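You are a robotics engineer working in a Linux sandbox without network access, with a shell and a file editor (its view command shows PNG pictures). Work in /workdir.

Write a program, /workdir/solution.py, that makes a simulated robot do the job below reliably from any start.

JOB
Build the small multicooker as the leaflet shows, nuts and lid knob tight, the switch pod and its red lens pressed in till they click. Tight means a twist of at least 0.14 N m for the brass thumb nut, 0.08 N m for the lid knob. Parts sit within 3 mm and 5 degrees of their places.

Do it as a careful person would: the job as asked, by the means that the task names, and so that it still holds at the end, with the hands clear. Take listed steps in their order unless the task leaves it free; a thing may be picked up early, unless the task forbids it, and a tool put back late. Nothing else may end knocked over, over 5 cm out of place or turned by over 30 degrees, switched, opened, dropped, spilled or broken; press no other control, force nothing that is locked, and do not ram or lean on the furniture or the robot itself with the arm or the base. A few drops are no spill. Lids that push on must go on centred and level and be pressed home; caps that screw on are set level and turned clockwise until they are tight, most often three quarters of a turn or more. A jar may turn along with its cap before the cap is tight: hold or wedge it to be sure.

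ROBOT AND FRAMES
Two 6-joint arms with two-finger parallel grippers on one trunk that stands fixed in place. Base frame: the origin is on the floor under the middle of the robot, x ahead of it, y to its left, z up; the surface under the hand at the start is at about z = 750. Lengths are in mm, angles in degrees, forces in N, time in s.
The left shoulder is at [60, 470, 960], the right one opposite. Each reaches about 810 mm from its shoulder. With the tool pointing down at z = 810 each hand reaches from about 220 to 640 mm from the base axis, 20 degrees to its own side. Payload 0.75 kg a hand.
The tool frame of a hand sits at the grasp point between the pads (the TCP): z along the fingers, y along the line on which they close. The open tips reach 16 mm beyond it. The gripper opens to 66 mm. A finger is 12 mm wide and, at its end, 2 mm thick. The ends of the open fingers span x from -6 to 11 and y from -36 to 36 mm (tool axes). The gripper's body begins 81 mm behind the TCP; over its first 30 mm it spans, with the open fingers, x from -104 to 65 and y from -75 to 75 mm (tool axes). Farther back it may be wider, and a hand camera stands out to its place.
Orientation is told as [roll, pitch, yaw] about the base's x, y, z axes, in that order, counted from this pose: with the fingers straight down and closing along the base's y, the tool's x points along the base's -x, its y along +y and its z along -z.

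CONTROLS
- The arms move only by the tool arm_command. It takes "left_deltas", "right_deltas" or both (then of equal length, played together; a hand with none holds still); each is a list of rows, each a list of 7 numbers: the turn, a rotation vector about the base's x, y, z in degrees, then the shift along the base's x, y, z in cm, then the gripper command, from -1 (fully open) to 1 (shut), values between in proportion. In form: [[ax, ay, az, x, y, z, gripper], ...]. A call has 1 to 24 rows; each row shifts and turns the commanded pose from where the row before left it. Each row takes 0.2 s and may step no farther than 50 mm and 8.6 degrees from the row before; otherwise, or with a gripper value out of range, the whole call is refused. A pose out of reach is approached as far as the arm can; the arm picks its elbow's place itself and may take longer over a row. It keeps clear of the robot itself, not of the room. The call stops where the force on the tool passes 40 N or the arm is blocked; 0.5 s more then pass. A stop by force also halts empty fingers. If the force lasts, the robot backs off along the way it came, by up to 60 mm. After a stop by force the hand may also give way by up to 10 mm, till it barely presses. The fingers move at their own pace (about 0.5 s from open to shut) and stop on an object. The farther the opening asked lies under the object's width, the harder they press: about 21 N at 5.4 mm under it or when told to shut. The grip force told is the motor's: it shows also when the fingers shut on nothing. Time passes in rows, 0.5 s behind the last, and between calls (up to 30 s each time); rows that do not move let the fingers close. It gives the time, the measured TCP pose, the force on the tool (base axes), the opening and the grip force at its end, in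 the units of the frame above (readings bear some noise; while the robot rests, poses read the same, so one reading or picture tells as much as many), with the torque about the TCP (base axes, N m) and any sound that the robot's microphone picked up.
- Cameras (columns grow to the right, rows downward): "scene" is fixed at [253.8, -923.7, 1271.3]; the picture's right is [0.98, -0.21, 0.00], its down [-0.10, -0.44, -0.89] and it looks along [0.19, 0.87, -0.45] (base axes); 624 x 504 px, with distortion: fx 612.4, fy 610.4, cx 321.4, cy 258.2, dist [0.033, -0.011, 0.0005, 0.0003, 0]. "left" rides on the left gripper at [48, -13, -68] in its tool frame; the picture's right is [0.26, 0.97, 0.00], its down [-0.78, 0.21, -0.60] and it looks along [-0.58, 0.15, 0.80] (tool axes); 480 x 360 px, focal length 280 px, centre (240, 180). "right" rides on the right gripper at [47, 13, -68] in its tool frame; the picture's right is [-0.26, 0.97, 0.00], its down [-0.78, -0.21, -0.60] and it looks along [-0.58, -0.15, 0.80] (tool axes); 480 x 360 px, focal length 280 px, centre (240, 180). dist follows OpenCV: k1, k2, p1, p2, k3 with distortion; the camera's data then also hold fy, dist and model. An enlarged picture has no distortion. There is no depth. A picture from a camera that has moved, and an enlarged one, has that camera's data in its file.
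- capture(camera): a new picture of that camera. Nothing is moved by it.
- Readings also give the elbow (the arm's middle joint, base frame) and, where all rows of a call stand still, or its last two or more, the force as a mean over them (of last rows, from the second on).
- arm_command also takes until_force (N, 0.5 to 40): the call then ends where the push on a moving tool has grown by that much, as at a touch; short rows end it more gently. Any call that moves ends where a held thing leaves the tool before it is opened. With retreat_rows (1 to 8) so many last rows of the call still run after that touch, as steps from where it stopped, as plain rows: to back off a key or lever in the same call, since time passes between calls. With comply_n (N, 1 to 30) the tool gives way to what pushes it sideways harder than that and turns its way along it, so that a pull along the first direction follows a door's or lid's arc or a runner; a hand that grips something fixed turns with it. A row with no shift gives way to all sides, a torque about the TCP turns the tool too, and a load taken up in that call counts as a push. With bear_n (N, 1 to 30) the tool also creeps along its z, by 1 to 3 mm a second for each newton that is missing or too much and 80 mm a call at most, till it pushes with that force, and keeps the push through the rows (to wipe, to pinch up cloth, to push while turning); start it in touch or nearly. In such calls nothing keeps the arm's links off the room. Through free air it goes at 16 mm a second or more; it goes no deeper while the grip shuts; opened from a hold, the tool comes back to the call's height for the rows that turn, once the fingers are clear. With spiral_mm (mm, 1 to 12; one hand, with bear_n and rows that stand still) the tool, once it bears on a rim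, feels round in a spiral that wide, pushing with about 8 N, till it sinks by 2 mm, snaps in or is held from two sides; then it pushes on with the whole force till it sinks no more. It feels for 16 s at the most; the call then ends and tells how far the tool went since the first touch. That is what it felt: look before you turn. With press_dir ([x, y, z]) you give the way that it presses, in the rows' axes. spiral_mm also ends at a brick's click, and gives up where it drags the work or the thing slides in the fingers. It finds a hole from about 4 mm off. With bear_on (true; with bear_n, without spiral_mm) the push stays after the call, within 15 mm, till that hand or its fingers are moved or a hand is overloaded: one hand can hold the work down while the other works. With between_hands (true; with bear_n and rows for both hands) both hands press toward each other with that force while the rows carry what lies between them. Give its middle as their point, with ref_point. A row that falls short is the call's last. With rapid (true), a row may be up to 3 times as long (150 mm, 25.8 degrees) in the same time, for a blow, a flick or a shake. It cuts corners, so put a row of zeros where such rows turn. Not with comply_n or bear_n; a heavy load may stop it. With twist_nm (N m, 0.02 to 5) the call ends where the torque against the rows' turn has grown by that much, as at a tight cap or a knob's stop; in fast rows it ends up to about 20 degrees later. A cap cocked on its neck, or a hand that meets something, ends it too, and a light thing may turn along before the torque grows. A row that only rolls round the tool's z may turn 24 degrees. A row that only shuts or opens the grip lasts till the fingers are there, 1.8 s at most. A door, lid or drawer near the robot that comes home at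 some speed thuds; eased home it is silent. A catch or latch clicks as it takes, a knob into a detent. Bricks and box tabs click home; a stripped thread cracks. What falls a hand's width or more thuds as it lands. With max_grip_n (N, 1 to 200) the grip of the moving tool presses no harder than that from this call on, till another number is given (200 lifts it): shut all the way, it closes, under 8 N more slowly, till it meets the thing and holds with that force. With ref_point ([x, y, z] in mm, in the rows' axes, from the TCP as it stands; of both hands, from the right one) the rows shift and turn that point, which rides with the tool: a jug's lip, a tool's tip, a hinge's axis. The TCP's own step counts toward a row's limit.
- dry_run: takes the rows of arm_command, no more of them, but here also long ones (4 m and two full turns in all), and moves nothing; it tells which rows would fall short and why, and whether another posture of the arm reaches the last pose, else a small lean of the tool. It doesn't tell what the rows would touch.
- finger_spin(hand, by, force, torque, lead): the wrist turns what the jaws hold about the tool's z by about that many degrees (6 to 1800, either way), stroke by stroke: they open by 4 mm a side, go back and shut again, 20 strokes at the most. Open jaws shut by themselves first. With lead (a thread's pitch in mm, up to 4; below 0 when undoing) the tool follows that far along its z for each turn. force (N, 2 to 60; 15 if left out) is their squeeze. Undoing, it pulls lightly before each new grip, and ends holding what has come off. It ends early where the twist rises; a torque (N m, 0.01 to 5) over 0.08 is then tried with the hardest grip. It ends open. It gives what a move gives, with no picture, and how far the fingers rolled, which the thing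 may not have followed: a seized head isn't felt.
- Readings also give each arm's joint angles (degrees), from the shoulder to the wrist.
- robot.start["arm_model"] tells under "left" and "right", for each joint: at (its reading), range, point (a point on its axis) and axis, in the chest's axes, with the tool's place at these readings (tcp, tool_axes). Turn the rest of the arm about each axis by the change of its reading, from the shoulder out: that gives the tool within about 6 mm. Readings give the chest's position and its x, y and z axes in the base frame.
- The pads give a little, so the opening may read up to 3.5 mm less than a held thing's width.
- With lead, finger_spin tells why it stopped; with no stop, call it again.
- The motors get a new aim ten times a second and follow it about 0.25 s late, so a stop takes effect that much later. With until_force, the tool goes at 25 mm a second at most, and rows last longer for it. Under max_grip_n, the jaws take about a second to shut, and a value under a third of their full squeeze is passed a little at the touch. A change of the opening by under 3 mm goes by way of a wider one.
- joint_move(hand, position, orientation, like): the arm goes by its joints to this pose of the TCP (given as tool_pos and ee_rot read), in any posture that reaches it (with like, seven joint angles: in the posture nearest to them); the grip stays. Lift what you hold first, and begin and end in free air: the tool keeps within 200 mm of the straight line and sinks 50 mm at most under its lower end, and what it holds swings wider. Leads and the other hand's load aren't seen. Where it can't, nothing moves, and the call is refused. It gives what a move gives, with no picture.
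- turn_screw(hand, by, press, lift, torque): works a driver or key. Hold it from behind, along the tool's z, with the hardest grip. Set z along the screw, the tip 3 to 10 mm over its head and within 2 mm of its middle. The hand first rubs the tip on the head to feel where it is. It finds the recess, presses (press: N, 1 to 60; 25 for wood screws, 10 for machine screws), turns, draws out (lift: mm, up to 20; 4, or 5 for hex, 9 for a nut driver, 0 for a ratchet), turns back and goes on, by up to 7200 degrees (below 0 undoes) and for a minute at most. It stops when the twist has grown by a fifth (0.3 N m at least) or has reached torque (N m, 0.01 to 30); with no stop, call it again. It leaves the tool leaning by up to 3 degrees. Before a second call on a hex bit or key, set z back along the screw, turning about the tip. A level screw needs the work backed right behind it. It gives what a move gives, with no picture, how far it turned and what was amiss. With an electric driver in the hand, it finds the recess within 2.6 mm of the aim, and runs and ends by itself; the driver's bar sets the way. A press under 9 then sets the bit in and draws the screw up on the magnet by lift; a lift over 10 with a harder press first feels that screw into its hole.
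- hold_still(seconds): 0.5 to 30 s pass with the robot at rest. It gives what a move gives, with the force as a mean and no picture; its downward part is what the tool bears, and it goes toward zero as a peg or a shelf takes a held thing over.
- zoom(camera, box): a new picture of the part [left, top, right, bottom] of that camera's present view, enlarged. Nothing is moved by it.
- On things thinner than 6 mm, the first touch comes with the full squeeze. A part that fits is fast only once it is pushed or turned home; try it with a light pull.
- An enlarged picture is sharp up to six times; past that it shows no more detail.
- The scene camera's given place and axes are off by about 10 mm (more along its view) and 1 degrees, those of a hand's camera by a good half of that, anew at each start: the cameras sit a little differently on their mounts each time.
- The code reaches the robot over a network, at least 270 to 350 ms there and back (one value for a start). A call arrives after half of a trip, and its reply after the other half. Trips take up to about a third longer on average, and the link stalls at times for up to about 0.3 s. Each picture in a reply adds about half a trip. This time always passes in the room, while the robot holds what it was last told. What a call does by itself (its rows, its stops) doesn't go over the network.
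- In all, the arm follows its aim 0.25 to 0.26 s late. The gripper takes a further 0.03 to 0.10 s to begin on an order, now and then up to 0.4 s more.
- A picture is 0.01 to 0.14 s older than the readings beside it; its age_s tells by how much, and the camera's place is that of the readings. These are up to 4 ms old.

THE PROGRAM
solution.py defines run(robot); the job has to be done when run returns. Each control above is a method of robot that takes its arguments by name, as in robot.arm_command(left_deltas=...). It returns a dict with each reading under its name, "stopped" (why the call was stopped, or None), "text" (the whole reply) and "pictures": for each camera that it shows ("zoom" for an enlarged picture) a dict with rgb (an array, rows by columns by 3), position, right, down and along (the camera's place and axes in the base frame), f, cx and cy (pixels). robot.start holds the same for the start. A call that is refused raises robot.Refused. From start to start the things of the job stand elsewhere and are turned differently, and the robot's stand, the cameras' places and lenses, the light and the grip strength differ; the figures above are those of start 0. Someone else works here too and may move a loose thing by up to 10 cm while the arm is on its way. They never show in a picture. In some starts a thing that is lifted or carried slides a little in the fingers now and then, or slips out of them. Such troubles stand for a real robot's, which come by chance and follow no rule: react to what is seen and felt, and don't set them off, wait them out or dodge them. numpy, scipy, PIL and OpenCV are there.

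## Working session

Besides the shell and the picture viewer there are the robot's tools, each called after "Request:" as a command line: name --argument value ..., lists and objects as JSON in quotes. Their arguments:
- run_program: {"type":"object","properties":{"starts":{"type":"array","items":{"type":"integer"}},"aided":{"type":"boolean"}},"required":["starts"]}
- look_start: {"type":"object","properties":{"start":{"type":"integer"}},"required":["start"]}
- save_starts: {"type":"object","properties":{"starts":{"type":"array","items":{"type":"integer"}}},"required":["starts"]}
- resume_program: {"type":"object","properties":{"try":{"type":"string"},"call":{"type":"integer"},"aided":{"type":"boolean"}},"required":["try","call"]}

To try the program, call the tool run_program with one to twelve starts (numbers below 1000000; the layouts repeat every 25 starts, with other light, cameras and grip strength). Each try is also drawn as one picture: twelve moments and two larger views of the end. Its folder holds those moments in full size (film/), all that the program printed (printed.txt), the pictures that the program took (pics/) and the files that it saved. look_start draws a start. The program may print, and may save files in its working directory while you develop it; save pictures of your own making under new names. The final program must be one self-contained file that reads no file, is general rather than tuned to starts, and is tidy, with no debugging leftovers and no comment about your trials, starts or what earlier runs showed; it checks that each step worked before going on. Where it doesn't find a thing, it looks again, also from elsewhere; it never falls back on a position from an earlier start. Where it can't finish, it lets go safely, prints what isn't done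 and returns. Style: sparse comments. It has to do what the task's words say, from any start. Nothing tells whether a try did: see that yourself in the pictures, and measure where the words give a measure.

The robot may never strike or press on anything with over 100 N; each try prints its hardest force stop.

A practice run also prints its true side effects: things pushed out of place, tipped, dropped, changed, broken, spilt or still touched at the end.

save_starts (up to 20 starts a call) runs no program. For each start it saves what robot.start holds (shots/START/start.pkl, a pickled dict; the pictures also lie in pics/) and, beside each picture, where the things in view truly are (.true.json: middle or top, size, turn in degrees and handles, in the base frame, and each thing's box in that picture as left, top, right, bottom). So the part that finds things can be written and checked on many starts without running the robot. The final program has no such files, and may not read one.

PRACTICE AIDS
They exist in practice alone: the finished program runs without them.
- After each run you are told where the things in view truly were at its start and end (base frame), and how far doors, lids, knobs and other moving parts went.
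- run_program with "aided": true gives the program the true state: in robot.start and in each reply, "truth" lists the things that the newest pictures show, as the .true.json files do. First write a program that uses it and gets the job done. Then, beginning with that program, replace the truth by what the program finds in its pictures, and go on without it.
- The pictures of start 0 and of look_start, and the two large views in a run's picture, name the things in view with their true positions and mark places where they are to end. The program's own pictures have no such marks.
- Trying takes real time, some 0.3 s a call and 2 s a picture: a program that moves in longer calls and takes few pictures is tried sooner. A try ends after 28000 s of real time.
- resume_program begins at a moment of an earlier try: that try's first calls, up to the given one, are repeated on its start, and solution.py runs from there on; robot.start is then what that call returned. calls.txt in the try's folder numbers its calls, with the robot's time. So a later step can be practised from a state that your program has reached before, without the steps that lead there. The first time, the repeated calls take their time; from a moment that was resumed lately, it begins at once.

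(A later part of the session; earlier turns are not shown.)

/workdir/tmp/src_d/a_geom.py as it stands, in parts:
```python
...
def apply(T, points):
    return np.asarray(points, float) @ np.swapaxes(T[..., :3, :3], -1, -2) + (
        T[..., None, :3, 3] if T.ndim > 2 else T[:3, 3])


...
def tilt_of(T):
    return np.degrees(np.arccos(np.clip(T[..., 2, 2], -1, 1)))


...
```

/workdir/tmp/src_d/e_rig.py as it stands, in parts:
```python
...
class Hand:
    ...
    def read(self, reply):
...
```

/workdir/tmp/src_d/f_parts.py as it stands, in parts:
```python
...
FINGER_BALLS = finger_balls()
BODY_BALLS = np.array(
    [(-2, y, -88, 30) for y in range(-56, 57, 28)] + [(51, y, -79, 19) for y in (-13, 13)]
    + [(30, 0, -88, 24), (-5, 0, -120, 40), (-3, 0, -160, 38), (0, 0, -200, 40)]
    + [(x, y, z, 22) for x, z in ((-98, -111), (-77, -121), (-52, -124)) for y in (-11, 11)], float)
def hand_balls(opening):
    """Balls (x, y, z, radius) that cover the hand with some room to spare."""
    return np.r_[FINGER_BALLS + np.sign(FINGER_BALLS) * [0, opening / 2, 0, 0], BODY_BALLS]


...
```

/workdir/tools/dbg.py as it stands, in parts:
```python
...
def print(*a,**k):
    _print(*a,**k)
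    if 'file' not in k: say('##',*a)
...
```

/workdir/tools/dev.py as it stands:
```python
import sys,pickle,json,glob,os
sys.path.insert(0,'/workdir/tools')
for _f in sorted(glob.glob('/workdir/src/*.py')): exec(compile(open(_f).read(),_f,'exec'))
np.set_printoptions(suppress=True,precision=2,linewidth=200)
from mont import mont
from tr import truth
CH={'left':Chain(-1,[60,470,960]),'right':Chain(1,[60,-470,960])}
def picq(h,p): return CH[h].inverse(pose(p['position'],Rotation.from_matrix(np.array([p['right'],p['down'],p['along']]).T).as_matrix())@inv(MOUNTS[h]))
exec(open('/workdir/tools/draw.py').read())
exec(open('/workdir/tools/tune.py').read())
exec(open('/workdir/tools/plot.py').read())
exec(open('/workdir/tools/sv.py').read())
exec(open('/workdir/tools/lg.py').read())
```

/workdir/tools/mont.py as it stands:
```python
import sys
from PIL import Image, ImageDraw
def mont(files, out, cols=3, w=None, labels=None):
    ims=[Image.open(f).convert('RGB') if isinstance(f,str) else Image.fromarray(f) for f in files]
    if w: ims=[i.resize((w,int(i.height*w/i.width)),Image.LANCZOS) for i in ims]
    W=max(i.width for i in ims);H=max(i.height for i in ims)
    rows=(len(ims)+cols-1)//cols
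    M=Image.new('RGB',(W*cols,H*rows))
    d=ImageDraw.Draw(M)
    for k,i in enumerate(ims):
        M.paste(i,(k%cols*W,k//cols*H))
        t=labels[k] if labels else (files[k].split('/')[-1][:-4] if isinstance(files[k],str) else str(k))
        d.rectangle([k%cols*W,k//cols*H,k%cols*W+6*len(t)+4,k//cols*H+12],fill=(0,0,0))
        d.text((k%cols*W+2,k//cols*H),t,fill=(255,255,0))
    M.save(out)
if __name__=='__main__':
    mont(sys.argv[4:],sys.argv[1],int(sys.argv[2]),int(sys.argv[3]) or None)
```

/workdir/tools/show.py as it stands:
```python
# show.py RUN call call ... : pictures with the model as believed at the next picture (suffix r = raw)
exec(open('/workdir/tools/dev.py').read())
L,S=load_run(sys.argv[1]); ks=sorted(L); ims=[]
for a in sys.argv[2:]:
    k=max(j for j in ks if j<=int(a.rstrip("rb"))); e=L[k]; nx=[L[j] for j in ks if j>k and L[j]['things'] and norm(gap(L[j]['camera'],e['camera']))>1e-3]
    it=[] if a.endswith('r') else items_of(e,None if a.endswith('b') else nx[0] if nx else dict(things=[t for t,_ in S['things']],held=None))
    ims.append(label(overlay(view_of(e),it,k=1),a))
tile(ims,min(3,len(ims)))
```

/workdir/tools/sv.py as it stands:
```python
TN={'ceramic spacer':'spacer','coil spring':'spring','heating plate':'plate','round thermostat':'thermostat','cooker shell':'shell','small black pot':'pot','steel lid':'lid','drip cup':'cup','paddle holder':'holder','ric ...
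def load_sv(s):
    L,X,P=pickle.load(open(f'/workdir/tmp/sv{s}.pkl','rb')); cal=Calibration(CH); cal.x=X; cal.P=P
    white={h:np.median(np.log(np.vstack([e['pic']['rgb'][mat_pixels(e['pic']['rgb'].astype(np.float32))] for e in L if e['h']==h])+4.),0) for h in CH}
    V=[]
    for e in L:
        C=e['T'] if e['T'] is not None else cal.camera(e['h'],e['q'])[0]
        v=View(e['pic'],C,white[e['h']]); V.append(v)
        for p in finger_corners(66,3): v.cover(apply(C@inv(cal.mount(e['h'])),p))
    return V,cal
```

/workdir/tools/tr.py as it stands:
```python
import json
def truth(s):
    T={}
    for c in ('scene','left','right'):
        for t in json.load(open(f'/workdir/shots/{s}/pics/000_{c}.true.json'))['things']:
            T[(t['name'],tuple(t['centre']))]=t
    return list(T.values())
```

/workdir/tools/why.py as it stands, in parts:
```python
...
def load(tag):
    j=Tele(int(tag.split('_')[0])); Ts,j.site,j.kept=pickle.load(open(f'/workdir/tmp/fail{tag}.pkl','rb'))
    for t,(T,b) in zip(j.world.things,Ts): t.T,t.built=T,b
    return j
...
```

```bash
cd /workdir && for s in 0 2 4 10; do echo == $s; sed -n '/PICK lens/,$p' runs/043_start$s/trace.txt | grep -E "PICK|LOWERED|LENS|POKE|PULL|GRIPPRESS|TIPPRESS|TRUTH|##" | sed -E "s/ +/ /g; s/([0-9]\.[0-9]{2})[0-9]+/\1/g" | cut -c1-130; done; echo == 5;  sed -n '/PICK pod/,$p' runs/043_start5/trace.txt | sed -E "s/ +/ /g" | tail -22 | cut -c1-120; echo == 9; tail -8 runs/043_start9/trace.txt | cut -c1-160
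```

```text
== 0
 89 PICK lens left [250. 45. 760.] tilt 0 -> seat tilt 0
 109 LOWERED 1.39 seen [-0.3 0.7 1.7] 0.58
 114 LENS rests [ 0.2 0.1 -0. -0.3 0.1 1.4] 0.84
 123 POKE 0 [-0.3 -0.2 -0.1 0.7 -1.7 -1.6] [-1.7 2.8 2.5] []
 124 POKE 1 [-0.2 -0.1 -0.1 0.2 -1.6 -2.4] [-1.9 2.7 4.5] ['snap']
 125 TRUTH [('switch pod', [299.0, 65.0, 797.0], 0, -79.0), ('pilot lens', [302.0, 65.0, 825.0], 5, -66.0)]
 127 PICK pod left [307. 65. 797.] tilt 0 -> seat tilt 0
 135 PULL 2 0.16 [ 3.7 -5.2 -1.4] []
 136 PULL 4 4.52 [ 0.6 -0.1 -3.3] ['pop']
 139 GRIPPRESS 0 [ 0.1 0. -0. -0.1 -0.3 -1.1] [-1.9 4.3 1.3] []
 140 GRIPPRESS 1 [ 0.1 0.1 0. 0. -0.5 -1.3] [-1.9 5.8 3.3] []
 141 GRIPPRESS 2 [ 0. 0.3 0.3 0.3 -0.3 -2.2] [-1.5 5.1 5.1] ['snap']
 142 TRUTH [('switch pod', [299.0, 64.0, 797.0], 0, -78.0), ('pilot lens', [302.0, 65.0, 825.0], 0, -65.0)]
 143 PULL 2 0.04 [ 3.9 -5.5 -4.9] []
 144 PULL 4 0.94 [ 2.2 -0.7 -5.8] []
 145 PULL 6 3.25 [ 0.8 0.3 -5.2] []
 146 PULL 8 3.73 [ 1. -0.3 -6.5] []
 155 TIPPRESS 0 [-0.1 0.1 -0.3 -0.2 0. -0.4] [ 0.9 -0.9 2.4] []
 156 TIPPRESS 1 [-0. 0.3 -0.5 -1.1 -0. -1.3] [-1.2 1.6 4.8] []
 157 TIPPRESS 2 [-0. 0.4 -0.6 -1.6 -0.3 -2.1] [-1.1 -0.1 5.8] []
 158 TIPPRESS 3 [ 0.2 0.4 -0.7 -1.6 -0.6 -2.3] [-1.5 2.6 9.1] []
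 159 TIPPRESS 4 [ 0.1 0.4 -0.7 -1.5 -0.8 -2.3] [-0.7 -0.5 13.3] []
 160 TIPPRESS 5 [ 0.2 0.4 -0.7 -1.5 -0.7 -2.4] [-1.8 4.2 13.7] []
 161 TIPPRESS 6 [ 0.2 0.4 -0.7 -1.5 -0.8 -2.3] [-1.8 2.7 15.3] []
 162 TIPPRESS 7 [ 0.2 0.3 -0.6 -1.4 -0.8 -2.3] [-4.1 4.9 17.1] []
 163 TRUTH [('switch pod', [296.0, 65.0, 795.0], 2, -78.0), ('pilot lens', [298.0, 66.0, 823.0], 2, -66.0)]
== 2
 127 PICK lens right [393. -62. 772.] tilt 0 -> seat tilt 0
 146 LOWERED 5.29 seen [1.7 0.8 5.6] 0.62
 155 LOWERED 2.59 seen [-0.3 -0.7 3. ] 0.64
 160 LENS rests [-0.7 -1.6 0.1 0.1 -0.6 1.5] 0.82
 165 POKE 0 [-0.1 0.1 0.1 0.1 -0.2 -2.2] [-0.7 -1.9 2. ] []
 166 POKE 1 [-0.5 0.4 -0. -0.9 -1.4 -3.4] [-1.8 -4.4 2.3] ['snap']
 167 TRUTH [('switch pod', [241.0, 28.0, 797.0], 0, -79.0), ('pilot lens', [245.0, 28.0, 825.0], 0, -38.0)]
 169 PICK pod right [238. 30. 797.] tilt 0 -> seat tilt 0
 177 PULL 2 -0.08 [-1.6 -3.1 2.9] []
 178 PULL 4 2.28 [-0.2 -1. -5.4] []
 179 PULL 6 2.41 [ 1.9 7. -5.3] []
 180 PULL 8 2.89 [ 1. 3.2 -4.3] []
 183 GRIPPRESS 0 [ 0.1 0.1 -0.2 -0.5 0.4 -1.8] [-1.8 -2.8 1.6] []
 184 GRIPPRESS 1 [ 0.1 0.1 -0.2 -0.5 0.4 -1.8] [-1.6 -2.1 3.9] []
 185 GRIPPRESS 2 [ 0.1 0.1 -0.2 -0.4 0.4 -1.8] [-1.9 -1.6 6.3] []
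 186 GRIPPRESS 3 [-0. -0. -0.2 -0.5 0.5 -2. ] [-2.1 -5.3 6.5] []
 187 GRIPPRESS 4 [-0.4 0.3 -0.3 -0.9 0.5 -2.5] [-3.4 -6.7 9.1] []
 188 GRIPPRESS 5 [-0.4 0.3 -0.3 -0.9 0.5 -2.8] [-0.8 -1.2 9. ] []
 189 GRIPPRESS 6 [-0.4 0.3 -0.3 -0.9 0.5 -3.4] [-1.3 -1.6 10.9] []
 190 GRIPPRESS 7 [-0.5 0.3 -0.3 -1.6 0.4 -4.5] [-2. -2.6 12.5] []
 191 TRUTH [('switch pod', [239.0, 27.0, 795.0], 2, -80.0), ('pilot lens', [241.0, 28.0, 823.0], 2, -39.0)]
 192 PULL 2 -1.62 [ 2.1 7.6 -2.2] []
 193 PULL 4 1.17 [-1.1 -0.8 -4.3] []
 194 PULL 6 1.97 [ 1.3 6.5 -3.1] ['pop']
 204 TIPPRESS 0 [ 0.1 -0. -0.1 0.1 0. -1.1] [0.4 1. 4.9] ['snap']
 205 TRUTH [('switch pod', [240.0, 28.0, 797.0], 0, -79.0), ('pilot lens', [244.0, 29.0, 825.0], 0, -38.0)]
== 4
 66 PICK lens right [ 573. -531. 774.] tilt 0 -> seat tilt 0
 83 LOWERED 3.02 seen [ 0.4 -0.4 4. ] 0.65
 88 LENS rests [-6. -7.8 0.3 0.9 -1.4 1.4] 0.77
 95 POKE 0 [-0.1 0.1 -0.1 -0.2 -0.4 -1.8] [0.4 1. 5.6] ['snap']
 96 TRUTH [('switch pod', [236.0, -172.0, 797.0], 0, -91.0), ('pilot lens', [239.0, -172.0, 825.0], 0, -179.0)]
 98 PICK pod right [ 237. -170. 797.] tilt 0 -> seat tilt 0
 105 PULL 2 1.32 [ 1.8 2.2 -5.7] []
 106 PULL 4 2.44 [ 0.7 -0.9 -7. ] []
 107 PULL 6 4.12 [ 0.8 0. -8.2] []
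 108 PULL 8 6.60 [ 1.4 1.1 -7.9] []
 111 GRIPPRESS 0 [ 0.1 -0.1 0.1 -0.3 -0.3 -0.8] [-1.2 -0.4 9.9] []
 112 GRIPPRESS 1 [-0.1 -0.3 0.1 -0.9 0.1 -1.3] [-3. -2.6 10.6] []
 113 GRIPPRESS 2 [-0.3 -0. 0.1 -2. -0.2 -3.3] [-3.1 -1.2 9.8] []
 114 GRIPPRESS 3 [-0.3 0. 0.1 -2. -0.1 -3.3] [-3.5 -2.7 13. ] []
 115 GRIPPRESS 4 [-0.2 0.1 0.2 -1.9 -0.2 -3.3] [-2.9 -1.2 17.5] []
 116 GRIPPRESS 5 [-0.3 0.1 0.1 -1.9 -0.1 -3.4] [-4.3 -3.7 20.9] []
 117 GRIPPRESS 6 [-0.3 0.1 0.1 -1.8 0.1 -3.4] [-3.9 -4.2 27.7] []
 118 GRIPPRESS 7 [-0.4 0.2 0.1 -1.8 0.1 -3.5] [-5.6 -6. 27. ] []
 119 TRUTH [('switch pod', [232.0, -172.0, 795.0], 2, -91.0), ('pilot lens', [234.0, -172.0, 823.0], 2, -179.0)]
 120 PULL 2 0.18 [ 0.6 4. -6.3] []
 121 PULL 4 2.55 [ 2.3 4.6 -6.1] []
 122 PULL 6 4.28 [-1.4 -0.2 -8.1] []
 123 PULL 8 6.59 [ 0.2 0.1 -7.3] []
 133 TIPPRESS 0 [-0.2 -0.1 0. -0.6 0.4 -1. ] [-3.1 -4.3 6.3] []
 134 TIPPRESS 1 [-0.7 -0.1 0.2 -2. 0.7 -2.2] [-4.2 -5.6 7.7] []
 135 TIPPRESS 2 [-0.7 -0. 0.2 -1.9 0.9 -2.3] [-4.1 -6.1 12.1] []
 136 TIPPRESS 3 [-0.7 -0. 0.2 -1.8 0.9 -2.3] [-3.9 -5.8 14.7] []
 137 TIPPRESS 4 [-0.8 0. 0.2 -1.7 1.1 -2.5] [-5.7 -7.8 19.2] []
 138 TIPPRESS 5 [-1. 0.2 0.2 -1.6 1.4 -2.5] [-6.3 -7.6 20.6] []
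 139 TIPPRESS 6 [-1. 0.2 0.2 -1.6 1.6 -2.5] [ -6.3 -10.2 24.7] []
 140 TIPPRESS 7 [-1. 0.2 0.2 -1.5 1.7 -2.5] [-5.6 -9.3 28.3] []
 141 TRUTH [('switch pod', [233.0, -172.0, 795.0], 2, -91.0), ('pilot lens', [235.0, -172.0, 823.0], 2, -179.0)]
== 10
 79 PICK lens right [ 605. -369. 761.] tilt 23 -> seat tilt 22
 99 LOWERED 3.92 seen [-0.5 -0.2 4.5] 0.48
 104 LENS rests [-1.3 1. -0. 0.3 -0.1 2.1] 0.76
 113 POKE 0 [ 0.4 -0.2 0.1 0.3 0.8 -1.8] [1.5 2.7 3.1] []
 114 POKE 1 [-0.1 0.1 0.3 -0.8 -0.2 -3.1] [-3.1 -5. 1.7] ['snap']
 115 TRUTH [('switch pod', [357.0, 97.0, 797.0], 0, -66.0), ('pilot lens', [360.0, 98.0, 825.0], 0, -126.0)]
 117 PICK pod left [363. 97. 797.] tilt 0 -> seat tilt 0
 122 PULL 2 0.99 [-2.1 2.8 -0.4] []
 123 PULL 4 5.87 [ 1.5 -2.2 -2. ] []
 124 PULL 6 7.18 [ 0.6 -0.3 -1.9] []
 125 PULL 8 6.90 [ 2.7 -4.1 -1.2] []
 128 GRIPPRESS 0 [ 0.4 0.5 0. -1. 0.6 -4.2] [-1.3 2.2 -0.1] []
 129 GRIPPRESS 1 [ 0.8 0.8 0. -1.8 1.6 -7. ] [-1.7 3.7 0.3] []
 130 GRIPPRESS 2 [ 0.8 0.8 0. -1.6 1.1 -7.7] [-0.9 1.5 0.9] []
 131 GRIPPRESS 3 [ 1.2 1.1 0. -2.8 2.4 -9.8] [-1.9 2.7 0.6] []
 132 GRIPPRESS 4 [ 1.1 1. 0. -2.4 1.8 -10.6] [-0.3 0.6 1.3] []
 133 GRIPPRESS 5 [ 1.5 1.3 0. -3.2 2.7 -13.4] [-1.6 2. 0.9] []
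 134 GRIPPRESS 6 [ 1.5 1.3 0. -3. 2.4 -14.7] [-1.1 2.2 0.5] []
 135 GRIPPRESS 7 [ 1.9 1.7 0. -3.7 3.4 -17.7] [-2.9 2.4 0.2] []
 136 TRUTH [('switch pod', [357.0, 97.0, 797.0], 0, -66.0)]
 137 PULL 2 4.14 [ 1.6 -1.5 -1.7] []
 138 PULL 4 5.47 [ 0.2 0. -2.2] []
 139 PULL 6 5.30 [ 1.8 -1.4 -1.7] []
 140 PULL 8 7.47 [-0.5 -0.9 -2.3] []
 141 ## Traceback (most recent call last):
== 5
 100 PICK pod right [ 616. -416. 772.] tilt 15 -> seat tilt 15
 102 travel right [ 609. -407. 849.] err [0.5 0.1 0.1 3.3 2.9 0.4]
 104 search 0.50 share 0.65
 104 confirm pod True [ 0.1 -0.2 -0.1 -0.1 -1.8 -2.4] tilt 0 drift [0. 0. 0. 0. 0. 0.]
 105 settle [-1.5 2.8 -0.1] 1
 110 settle [ 0.9 -0.8 0.5] 5
 111 picked True open 48.9 of 50.0
 113 travel right [333. 74. 838.] err [ 0.1 0.1 0.6 -4.5 0.6 2. ]
 115 size_up 0.57 len 1822 [-0.9 -0.4 0.3 2.5 0.1 11.6] open 48.9
 115 ## Not done: the pod has slid in the fingers
 115 ===== end t=235 cpu=59 wall=384
== 9
  47   touch [-0.1  0.3 -0.  -0.  -0.1 -1.3] F [ 5.6  2.  -2. ]
  48 PICK base right [547.  32. 784.] tilt 30 -> seat tilt 30
  50 travel right [407.  32. 841.] err [ 0.4  0.2  0.2 -2.5  2.5 -0.7]
  51 confirm base True [-0.5 -0.6 -0.  -0.1 -0.4  2.3] tilt 1 drift [ 0.4 -0.1 -0.   0.4  1.5  0.6]
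  52   settle [-1.9 -0.7  0.5] 1
  54   settle [ 0.1 -0.8 -1.1] 2
  55 ## Not done: the fingers missed the base
  55 ===== end t=150 cpu=50 wall=259
```

```bash
cd /workdir && cat > tmp/body3.py <<'EOF'
import pickle,numpy as np
exec(open('tools/dev.py').read())
out=pickle.load(open('tmp/body2.pkl','rb'))
np.set_printoptions(suppress=True,precision=0,linewidth=200)
out=[o for o in out if o[5]<1]
def dist(c,X,Z):
    a,b=c[...,0]-X,c[...,2]-Z
    return np.where((a>0)&(b>0),np.hypot(a,b),np.maximum(a,b))
res=[]
for X in range(100,200,5):
  for Z in range(740,860,5):
    for rf in (0,10,20,30,40,50,60):
      d=[]
      for name,w,down,T,s,a in out:
        b=hand_balls(w); c=apply(T,b[:,:3]); r=b[:,3]+rf*(np.arange(len(b))<len(FINGER_BALLS))
        d.append((dist(c,X,Z)-r).min())
      d=np.array(d); res.append((d.std(),X,Z,rf,d.mean(),d.max(),d.min()))
res.sort(); print(np.array(res[:6]))
# capsule along the tool axis
res=[]
for X in range(100,200,5):
  for Z in range(740,860,5):
    for z0 in (-40,-30,-20,-10,0,16):
      for grow in (0,.2,.4):
        zs=np.linspace(z0,-130,12); P=np.c_[0*zs,0*zs,zs]
        d=np.array([(dist(apply(T,P),X,Z)-grow*np.minimum(z0-zs,70)).min() for _,_,_,T,_,_ in out]); res.append((d.std(),X,Z,z0,grow*10,d.mean(),d.max(),d.min()))
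res.sort(); print(np.array(res[:6]))
_,X,Z,z0,g=res[0][:5]; zs=np.linspace(z0,-130,12); P=np.c_[0*zs,0*zs,zs]
for name,w,down,T,s,a in sorted(out,key=lambda o:abs(o[3][1,3]))[::4]:
    print(name[0],w,int(down),T[:3,3],'tilt %2.0f'%(180-tilt_of(T)),'x',T[:3,0]*10,'z',T[:3,2]*10,'%.0f'%(dist(apply(T,P),X,Z)-g/10*np.minimum(z0-zs,70)).min())
EOF
python tmp/body3.py
```

```text
[[  6. 195. 855.  10. -27.  -4. -40.]
 [  6. 190. 850.  10. -22.   1. -35.]
 [  6. 185. 845.  10. -16.   6. -30.]
 [  6. 190. 855.  10. -24.  -4. -37.]
 [  6. 195. 850.  10. -24.   1. -38.]
 [  6. 185. 850.  10. -19.   1. -32.]]
[[ 10. 170. 825. -20.   4.  50.  86.  25.]
 [ 10. 165. 820. -20.   4.  56.  93.  31.]
 [ 10. 165. 825. -30.   4.  59.  91.  33.]
 [ 10. 175. 830. -20.   4.  44.  80.  18.]
 [ 10. 160. 820. -30.   4.  65.  98.  40.]
 [ 10. 170. 830. -30.   4.  53.  85.  26.]]
r 66 0 [215.   1. 832.] tilt  0 x [-7. -7. -0.] z [  0.   0. -10.] 52
l 25 1 [125.  14. 856.] tilt 10 x [-9.  5. -1.] z [  2.   1. -10.] 51
l 66 1 [164. -20. 846.] tilt 20 x [-5. -8.  3.] z [-3. -2. -9.] 40
r 25 0 [216.  36. 782.] tilt 20 x [-10.   2.   1.] z [-0.  3. -9.] 32
l 25 1 [163. -49. 868.] tilt 35 x [-5.  9.  1.] z [-5. -2. -8.] 60
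r 66 1 [202. -69. 851.] tilt  0 x [-8. -6. -0.] z [  0.   0. -10.] 56
l 25 0 [227.  82. 807.] tilt  0 x [-7.  7. -0.] z [  0.  -0. -10.] 53
l 66 0 [198.  95. 823.] tilt 10 x [-10.   2.  -1.] z [  1.  -2. -10.] 32
l 25 0 [200. 126. 826.] tilt 50 x [-6. -0.  8.] z [-8. -1. -6.] 47
r 66 0 [ 204. -139.  832.] tilt  0 x [-9. -4. -0.] z [  0.   0. -10.] 43
r 66 0 [ 221. -144.  787.] tilt 20 x [  1. -10.   0.] z [-3. -1. -9.] 56
l 25 0 [247. 153. 769.] tilt 10 x [-9.  3. -2.] z [  2.  -1. -10.] 43
l 66 0 [210. 168. 851.] tilt 10 x [-7.  7.  1.] z [ -0.   2. -10.] 61
l 66 0 [254. 174. 776.] tilt 20 x [9. 3. 3.] z [ 3. -1. -9.] 38
r 66 0 [ 216. -183.  830.] tilt  0 x [-8.  6. -0.] z [  0.  -0. -10.] 52
r 25 1 [ 213. -200.  851.] tilt  0 x [  3. -10.  -0.] z [ -0.   0. -10.] 63
l 25 1 [191. 212. 866.] tilt 50 x [-8. -2.  6.] z [-3. -7. -6.] 60
r 25 0 [ 217. -220.  780.] tilt 35 x [-1. 10. -2.] z [-5. -3. -8.] 57
r 25 1 [ 204. -228.  868.] tilt 50 x [  1. -10.   1.] z [ 8.  0. -6.] 59
r 66 0 [ 216. -242.  809.] tilt 35 x [ 8. -4.  4.] z [ 1. -6. -8.] 34
r 66 0 [ 187. -261.  838.] tilt 35 x [ 9. -2. -4.] z [-5. -3. -8.] 39
l 25 1 [202. 276. 838.] tilt 20 x [ 7.  7. -1.] z [-3.  2. -9.] 50
l 25 0 [289. 307. 789.] tilt 35 x [4. 7. 6.] z [ 4.  4. -8.] 62
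l 66 1 [218. 321. 834.] tilt  0 x [ 4.  9. -0.] z [ -0.  -0. -10.] 56
```

```bash
cd /workdir && cat > tmp/body4.py <<'EOF'
import pickle,numpy as np
from scipy.optimize import least_squares
exec(open('tools/dev.py').read())
out=pickle.load(open('tmp/body2.pkl','rb'))
np.set_printoptions(suppress=True,precision=1,linewidth=200)
out=[o for o in out if o[5]<1]
Ts=np.array([o[3] for o in out]); W=np.array([o[1] for o in out])
def dist(c,X,Z):
    a,b=c[...,0]-X,c[...,2]-Z
    return np.where((a>0)&(b>0),np.hypot(a,b),np.maximum(a,b))
def f(p,mode):
    X,Z,x0,y0,k,z0,r,x1,y1,z1,r1,rb=p
    P=np.array([[(x0,s*(y0+k*w/2),z0) for s in (1,-1)]+[(x1,s*(y1+k*w/2),z1) for s in (1,-1)] for w in W])
    c=np.einsum('nij,nkj->nki',Ts[:,:3,:3],P)+Ts[:,None,:3,3]
    d=dist(c,X,Z)-np.array([r,r,r1,r1])
    db=dist(apply(Ts,BODY_BALLS[:,:3]),X,Z)-BODY_BALLS[:,3]-rb
    return np.minimum(d.min(1),db.min(1))
rs=np.random.RandomState(0); best=[]
for i in range(40):
    p0=np.array([170,820,0,10,.5,0,20,0,20,-50,40,10])+rs.randn(12)*[15,15,3,8,.3,10,8,5,15,20,10,10]
    r=least_squares(lambda p:np.r_[f(p,0),0.02*(p-p0)],p0); best.append((f(r.x,0).std(),r.x))
best.sort(key=lambda b:b[0])
for s,p in best[:4]: print('%.1f'%s,p,f(p,0).min().round(),f(p,0).max().round())
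EOF
python tmp/body4.py; tail -22 runs/043_start9/trace.txt | cut -c1-140; python tools/show.py 043_start9 51
```

```text
3.5 [173.3 833.3   3.1  35.1  -0.1   4.2  15.5   0.5  38.3 -46.5  33.4  -3.2] -7.0 25.0
3.5 [173.3 833.3   3.1  35.1  -0.1   4.2  15.5   0.5  38.3 -46.5  33.4  -3.2] -7.0 25.0
3.5 [173.3 833.3   3.1  35.1  -0.1   4.2  15.5   0.5  38.3 -46.5  33.4  -3.2] -7.0 25.0
3.5 [173.3 833.3   3.1  35.1  -0.1   4.2  15.5   0.5  38.3 -46.5  33.4  -3.2] -7.0 25.0
  28   detect paddle 0.08 [ 753. -320.  749.]
  31 travel left [608.  82. 906.] err [ 0.1  0.  -0.4 -5.6 -4.2  2.9]
  33 found [('base', 547, 32, 784, 0), ('shell', 701, 393, 806, 0), ('pot', 658, -174, 799, 0), ('lid', 461, -359, 783, 0), ('plate', 426, 4
  33 ===== base t=101 cpu=47 wall=200
  33 PICK spacer right [ 362. -128.  757.] tilt 15 -> [ 585. -318.  762.] tilt 15
  35 travel right [ 349. -128.  830.] err [ 0.2 -0.   0.4 -2.   0.8 -3.4]
  37   search 0.59 share 0.76
  37 confirm spacer True [ 0.2 -0.3 -0.   0.  -0.6  0. ] tilt 0 drift [ 0.1  0.1  0.1 -0.5  1.  -0.5]
  38   settle [ 0.4  1.  -2.6] 1
  40   settle [-0.4  0.8 -1. ] 2
  41 picked True open 13.7 of 16.0
  42 travel right [ 584. -318.  797.] err [ 0.1  0.2 -0.1  2.4 -4.8  0.5]
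  43   size_up 0.73 len 744 [ 0.1 -0.1 -0.  -1.4  0.3 -1.6] open 13.7
  45   touch [ 0.   0.2  0.2 -1.4  2.1  2.2] F [-2.6  0.   5.7]
  47   touch [-0.1  0.3 -0.  -0.  -0.1 -1.3] F [ 5.6  2.  -2. ]
  48 PICK base right [547.  32. 784.] tilt 30 -> seat tilt 30
  50 travel right [407.  32. 841.] err [ 0.4  0.2  0.2 -2.5  2.5 -0.7]
  51 confirm base True [-0.5 -0.6 -0.  -0.1 -0.4  2.3] tilt 1 drift [ 0.4 -0.1 -0.   0.4  1.5  0.6]
  52   settle [-1.9 -0.7  0.5] 1
  54   settle [ 0.1 -0.8 -1.1] 2
  55 ## Not done: the fingers missed the base
  55 ===== end t=150 cpu=50 wall=259
```

View /workdir/tmp/m.png

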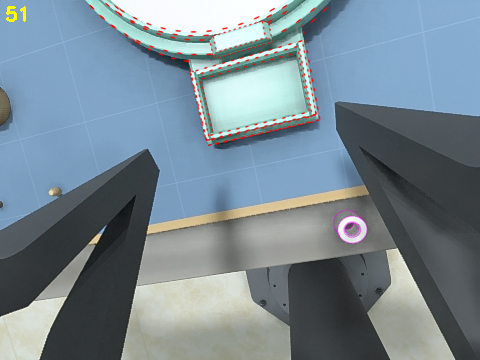

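```bash
cd /workdir && tail -3 runs/043_start9/calls.txt | cut -c1-400; ls runs/043_start9/film | tail -3; grep -h "picked True" runs/04[0-3]*/trace.txt | grep "57.2" | awk '{print $5}' | sort -n | tr '\n' ' '
```

```text
53 147.6 s arm_command
54 148.8 s arm_command
55 150.1 s arm_command
09_127s.png
10_144s.png
11_150s.png
56.7 56.7 56.8 56.8 56.8 56.8 56.8 56.8 56.8 56.8 56.8 56.8 56.9 56.9 56.9 56.9 56.9 56.9 56.9 56.9 57.0 57.0 57.0 57.0 57.1 57.1 57.1 57.2 57.4 
```

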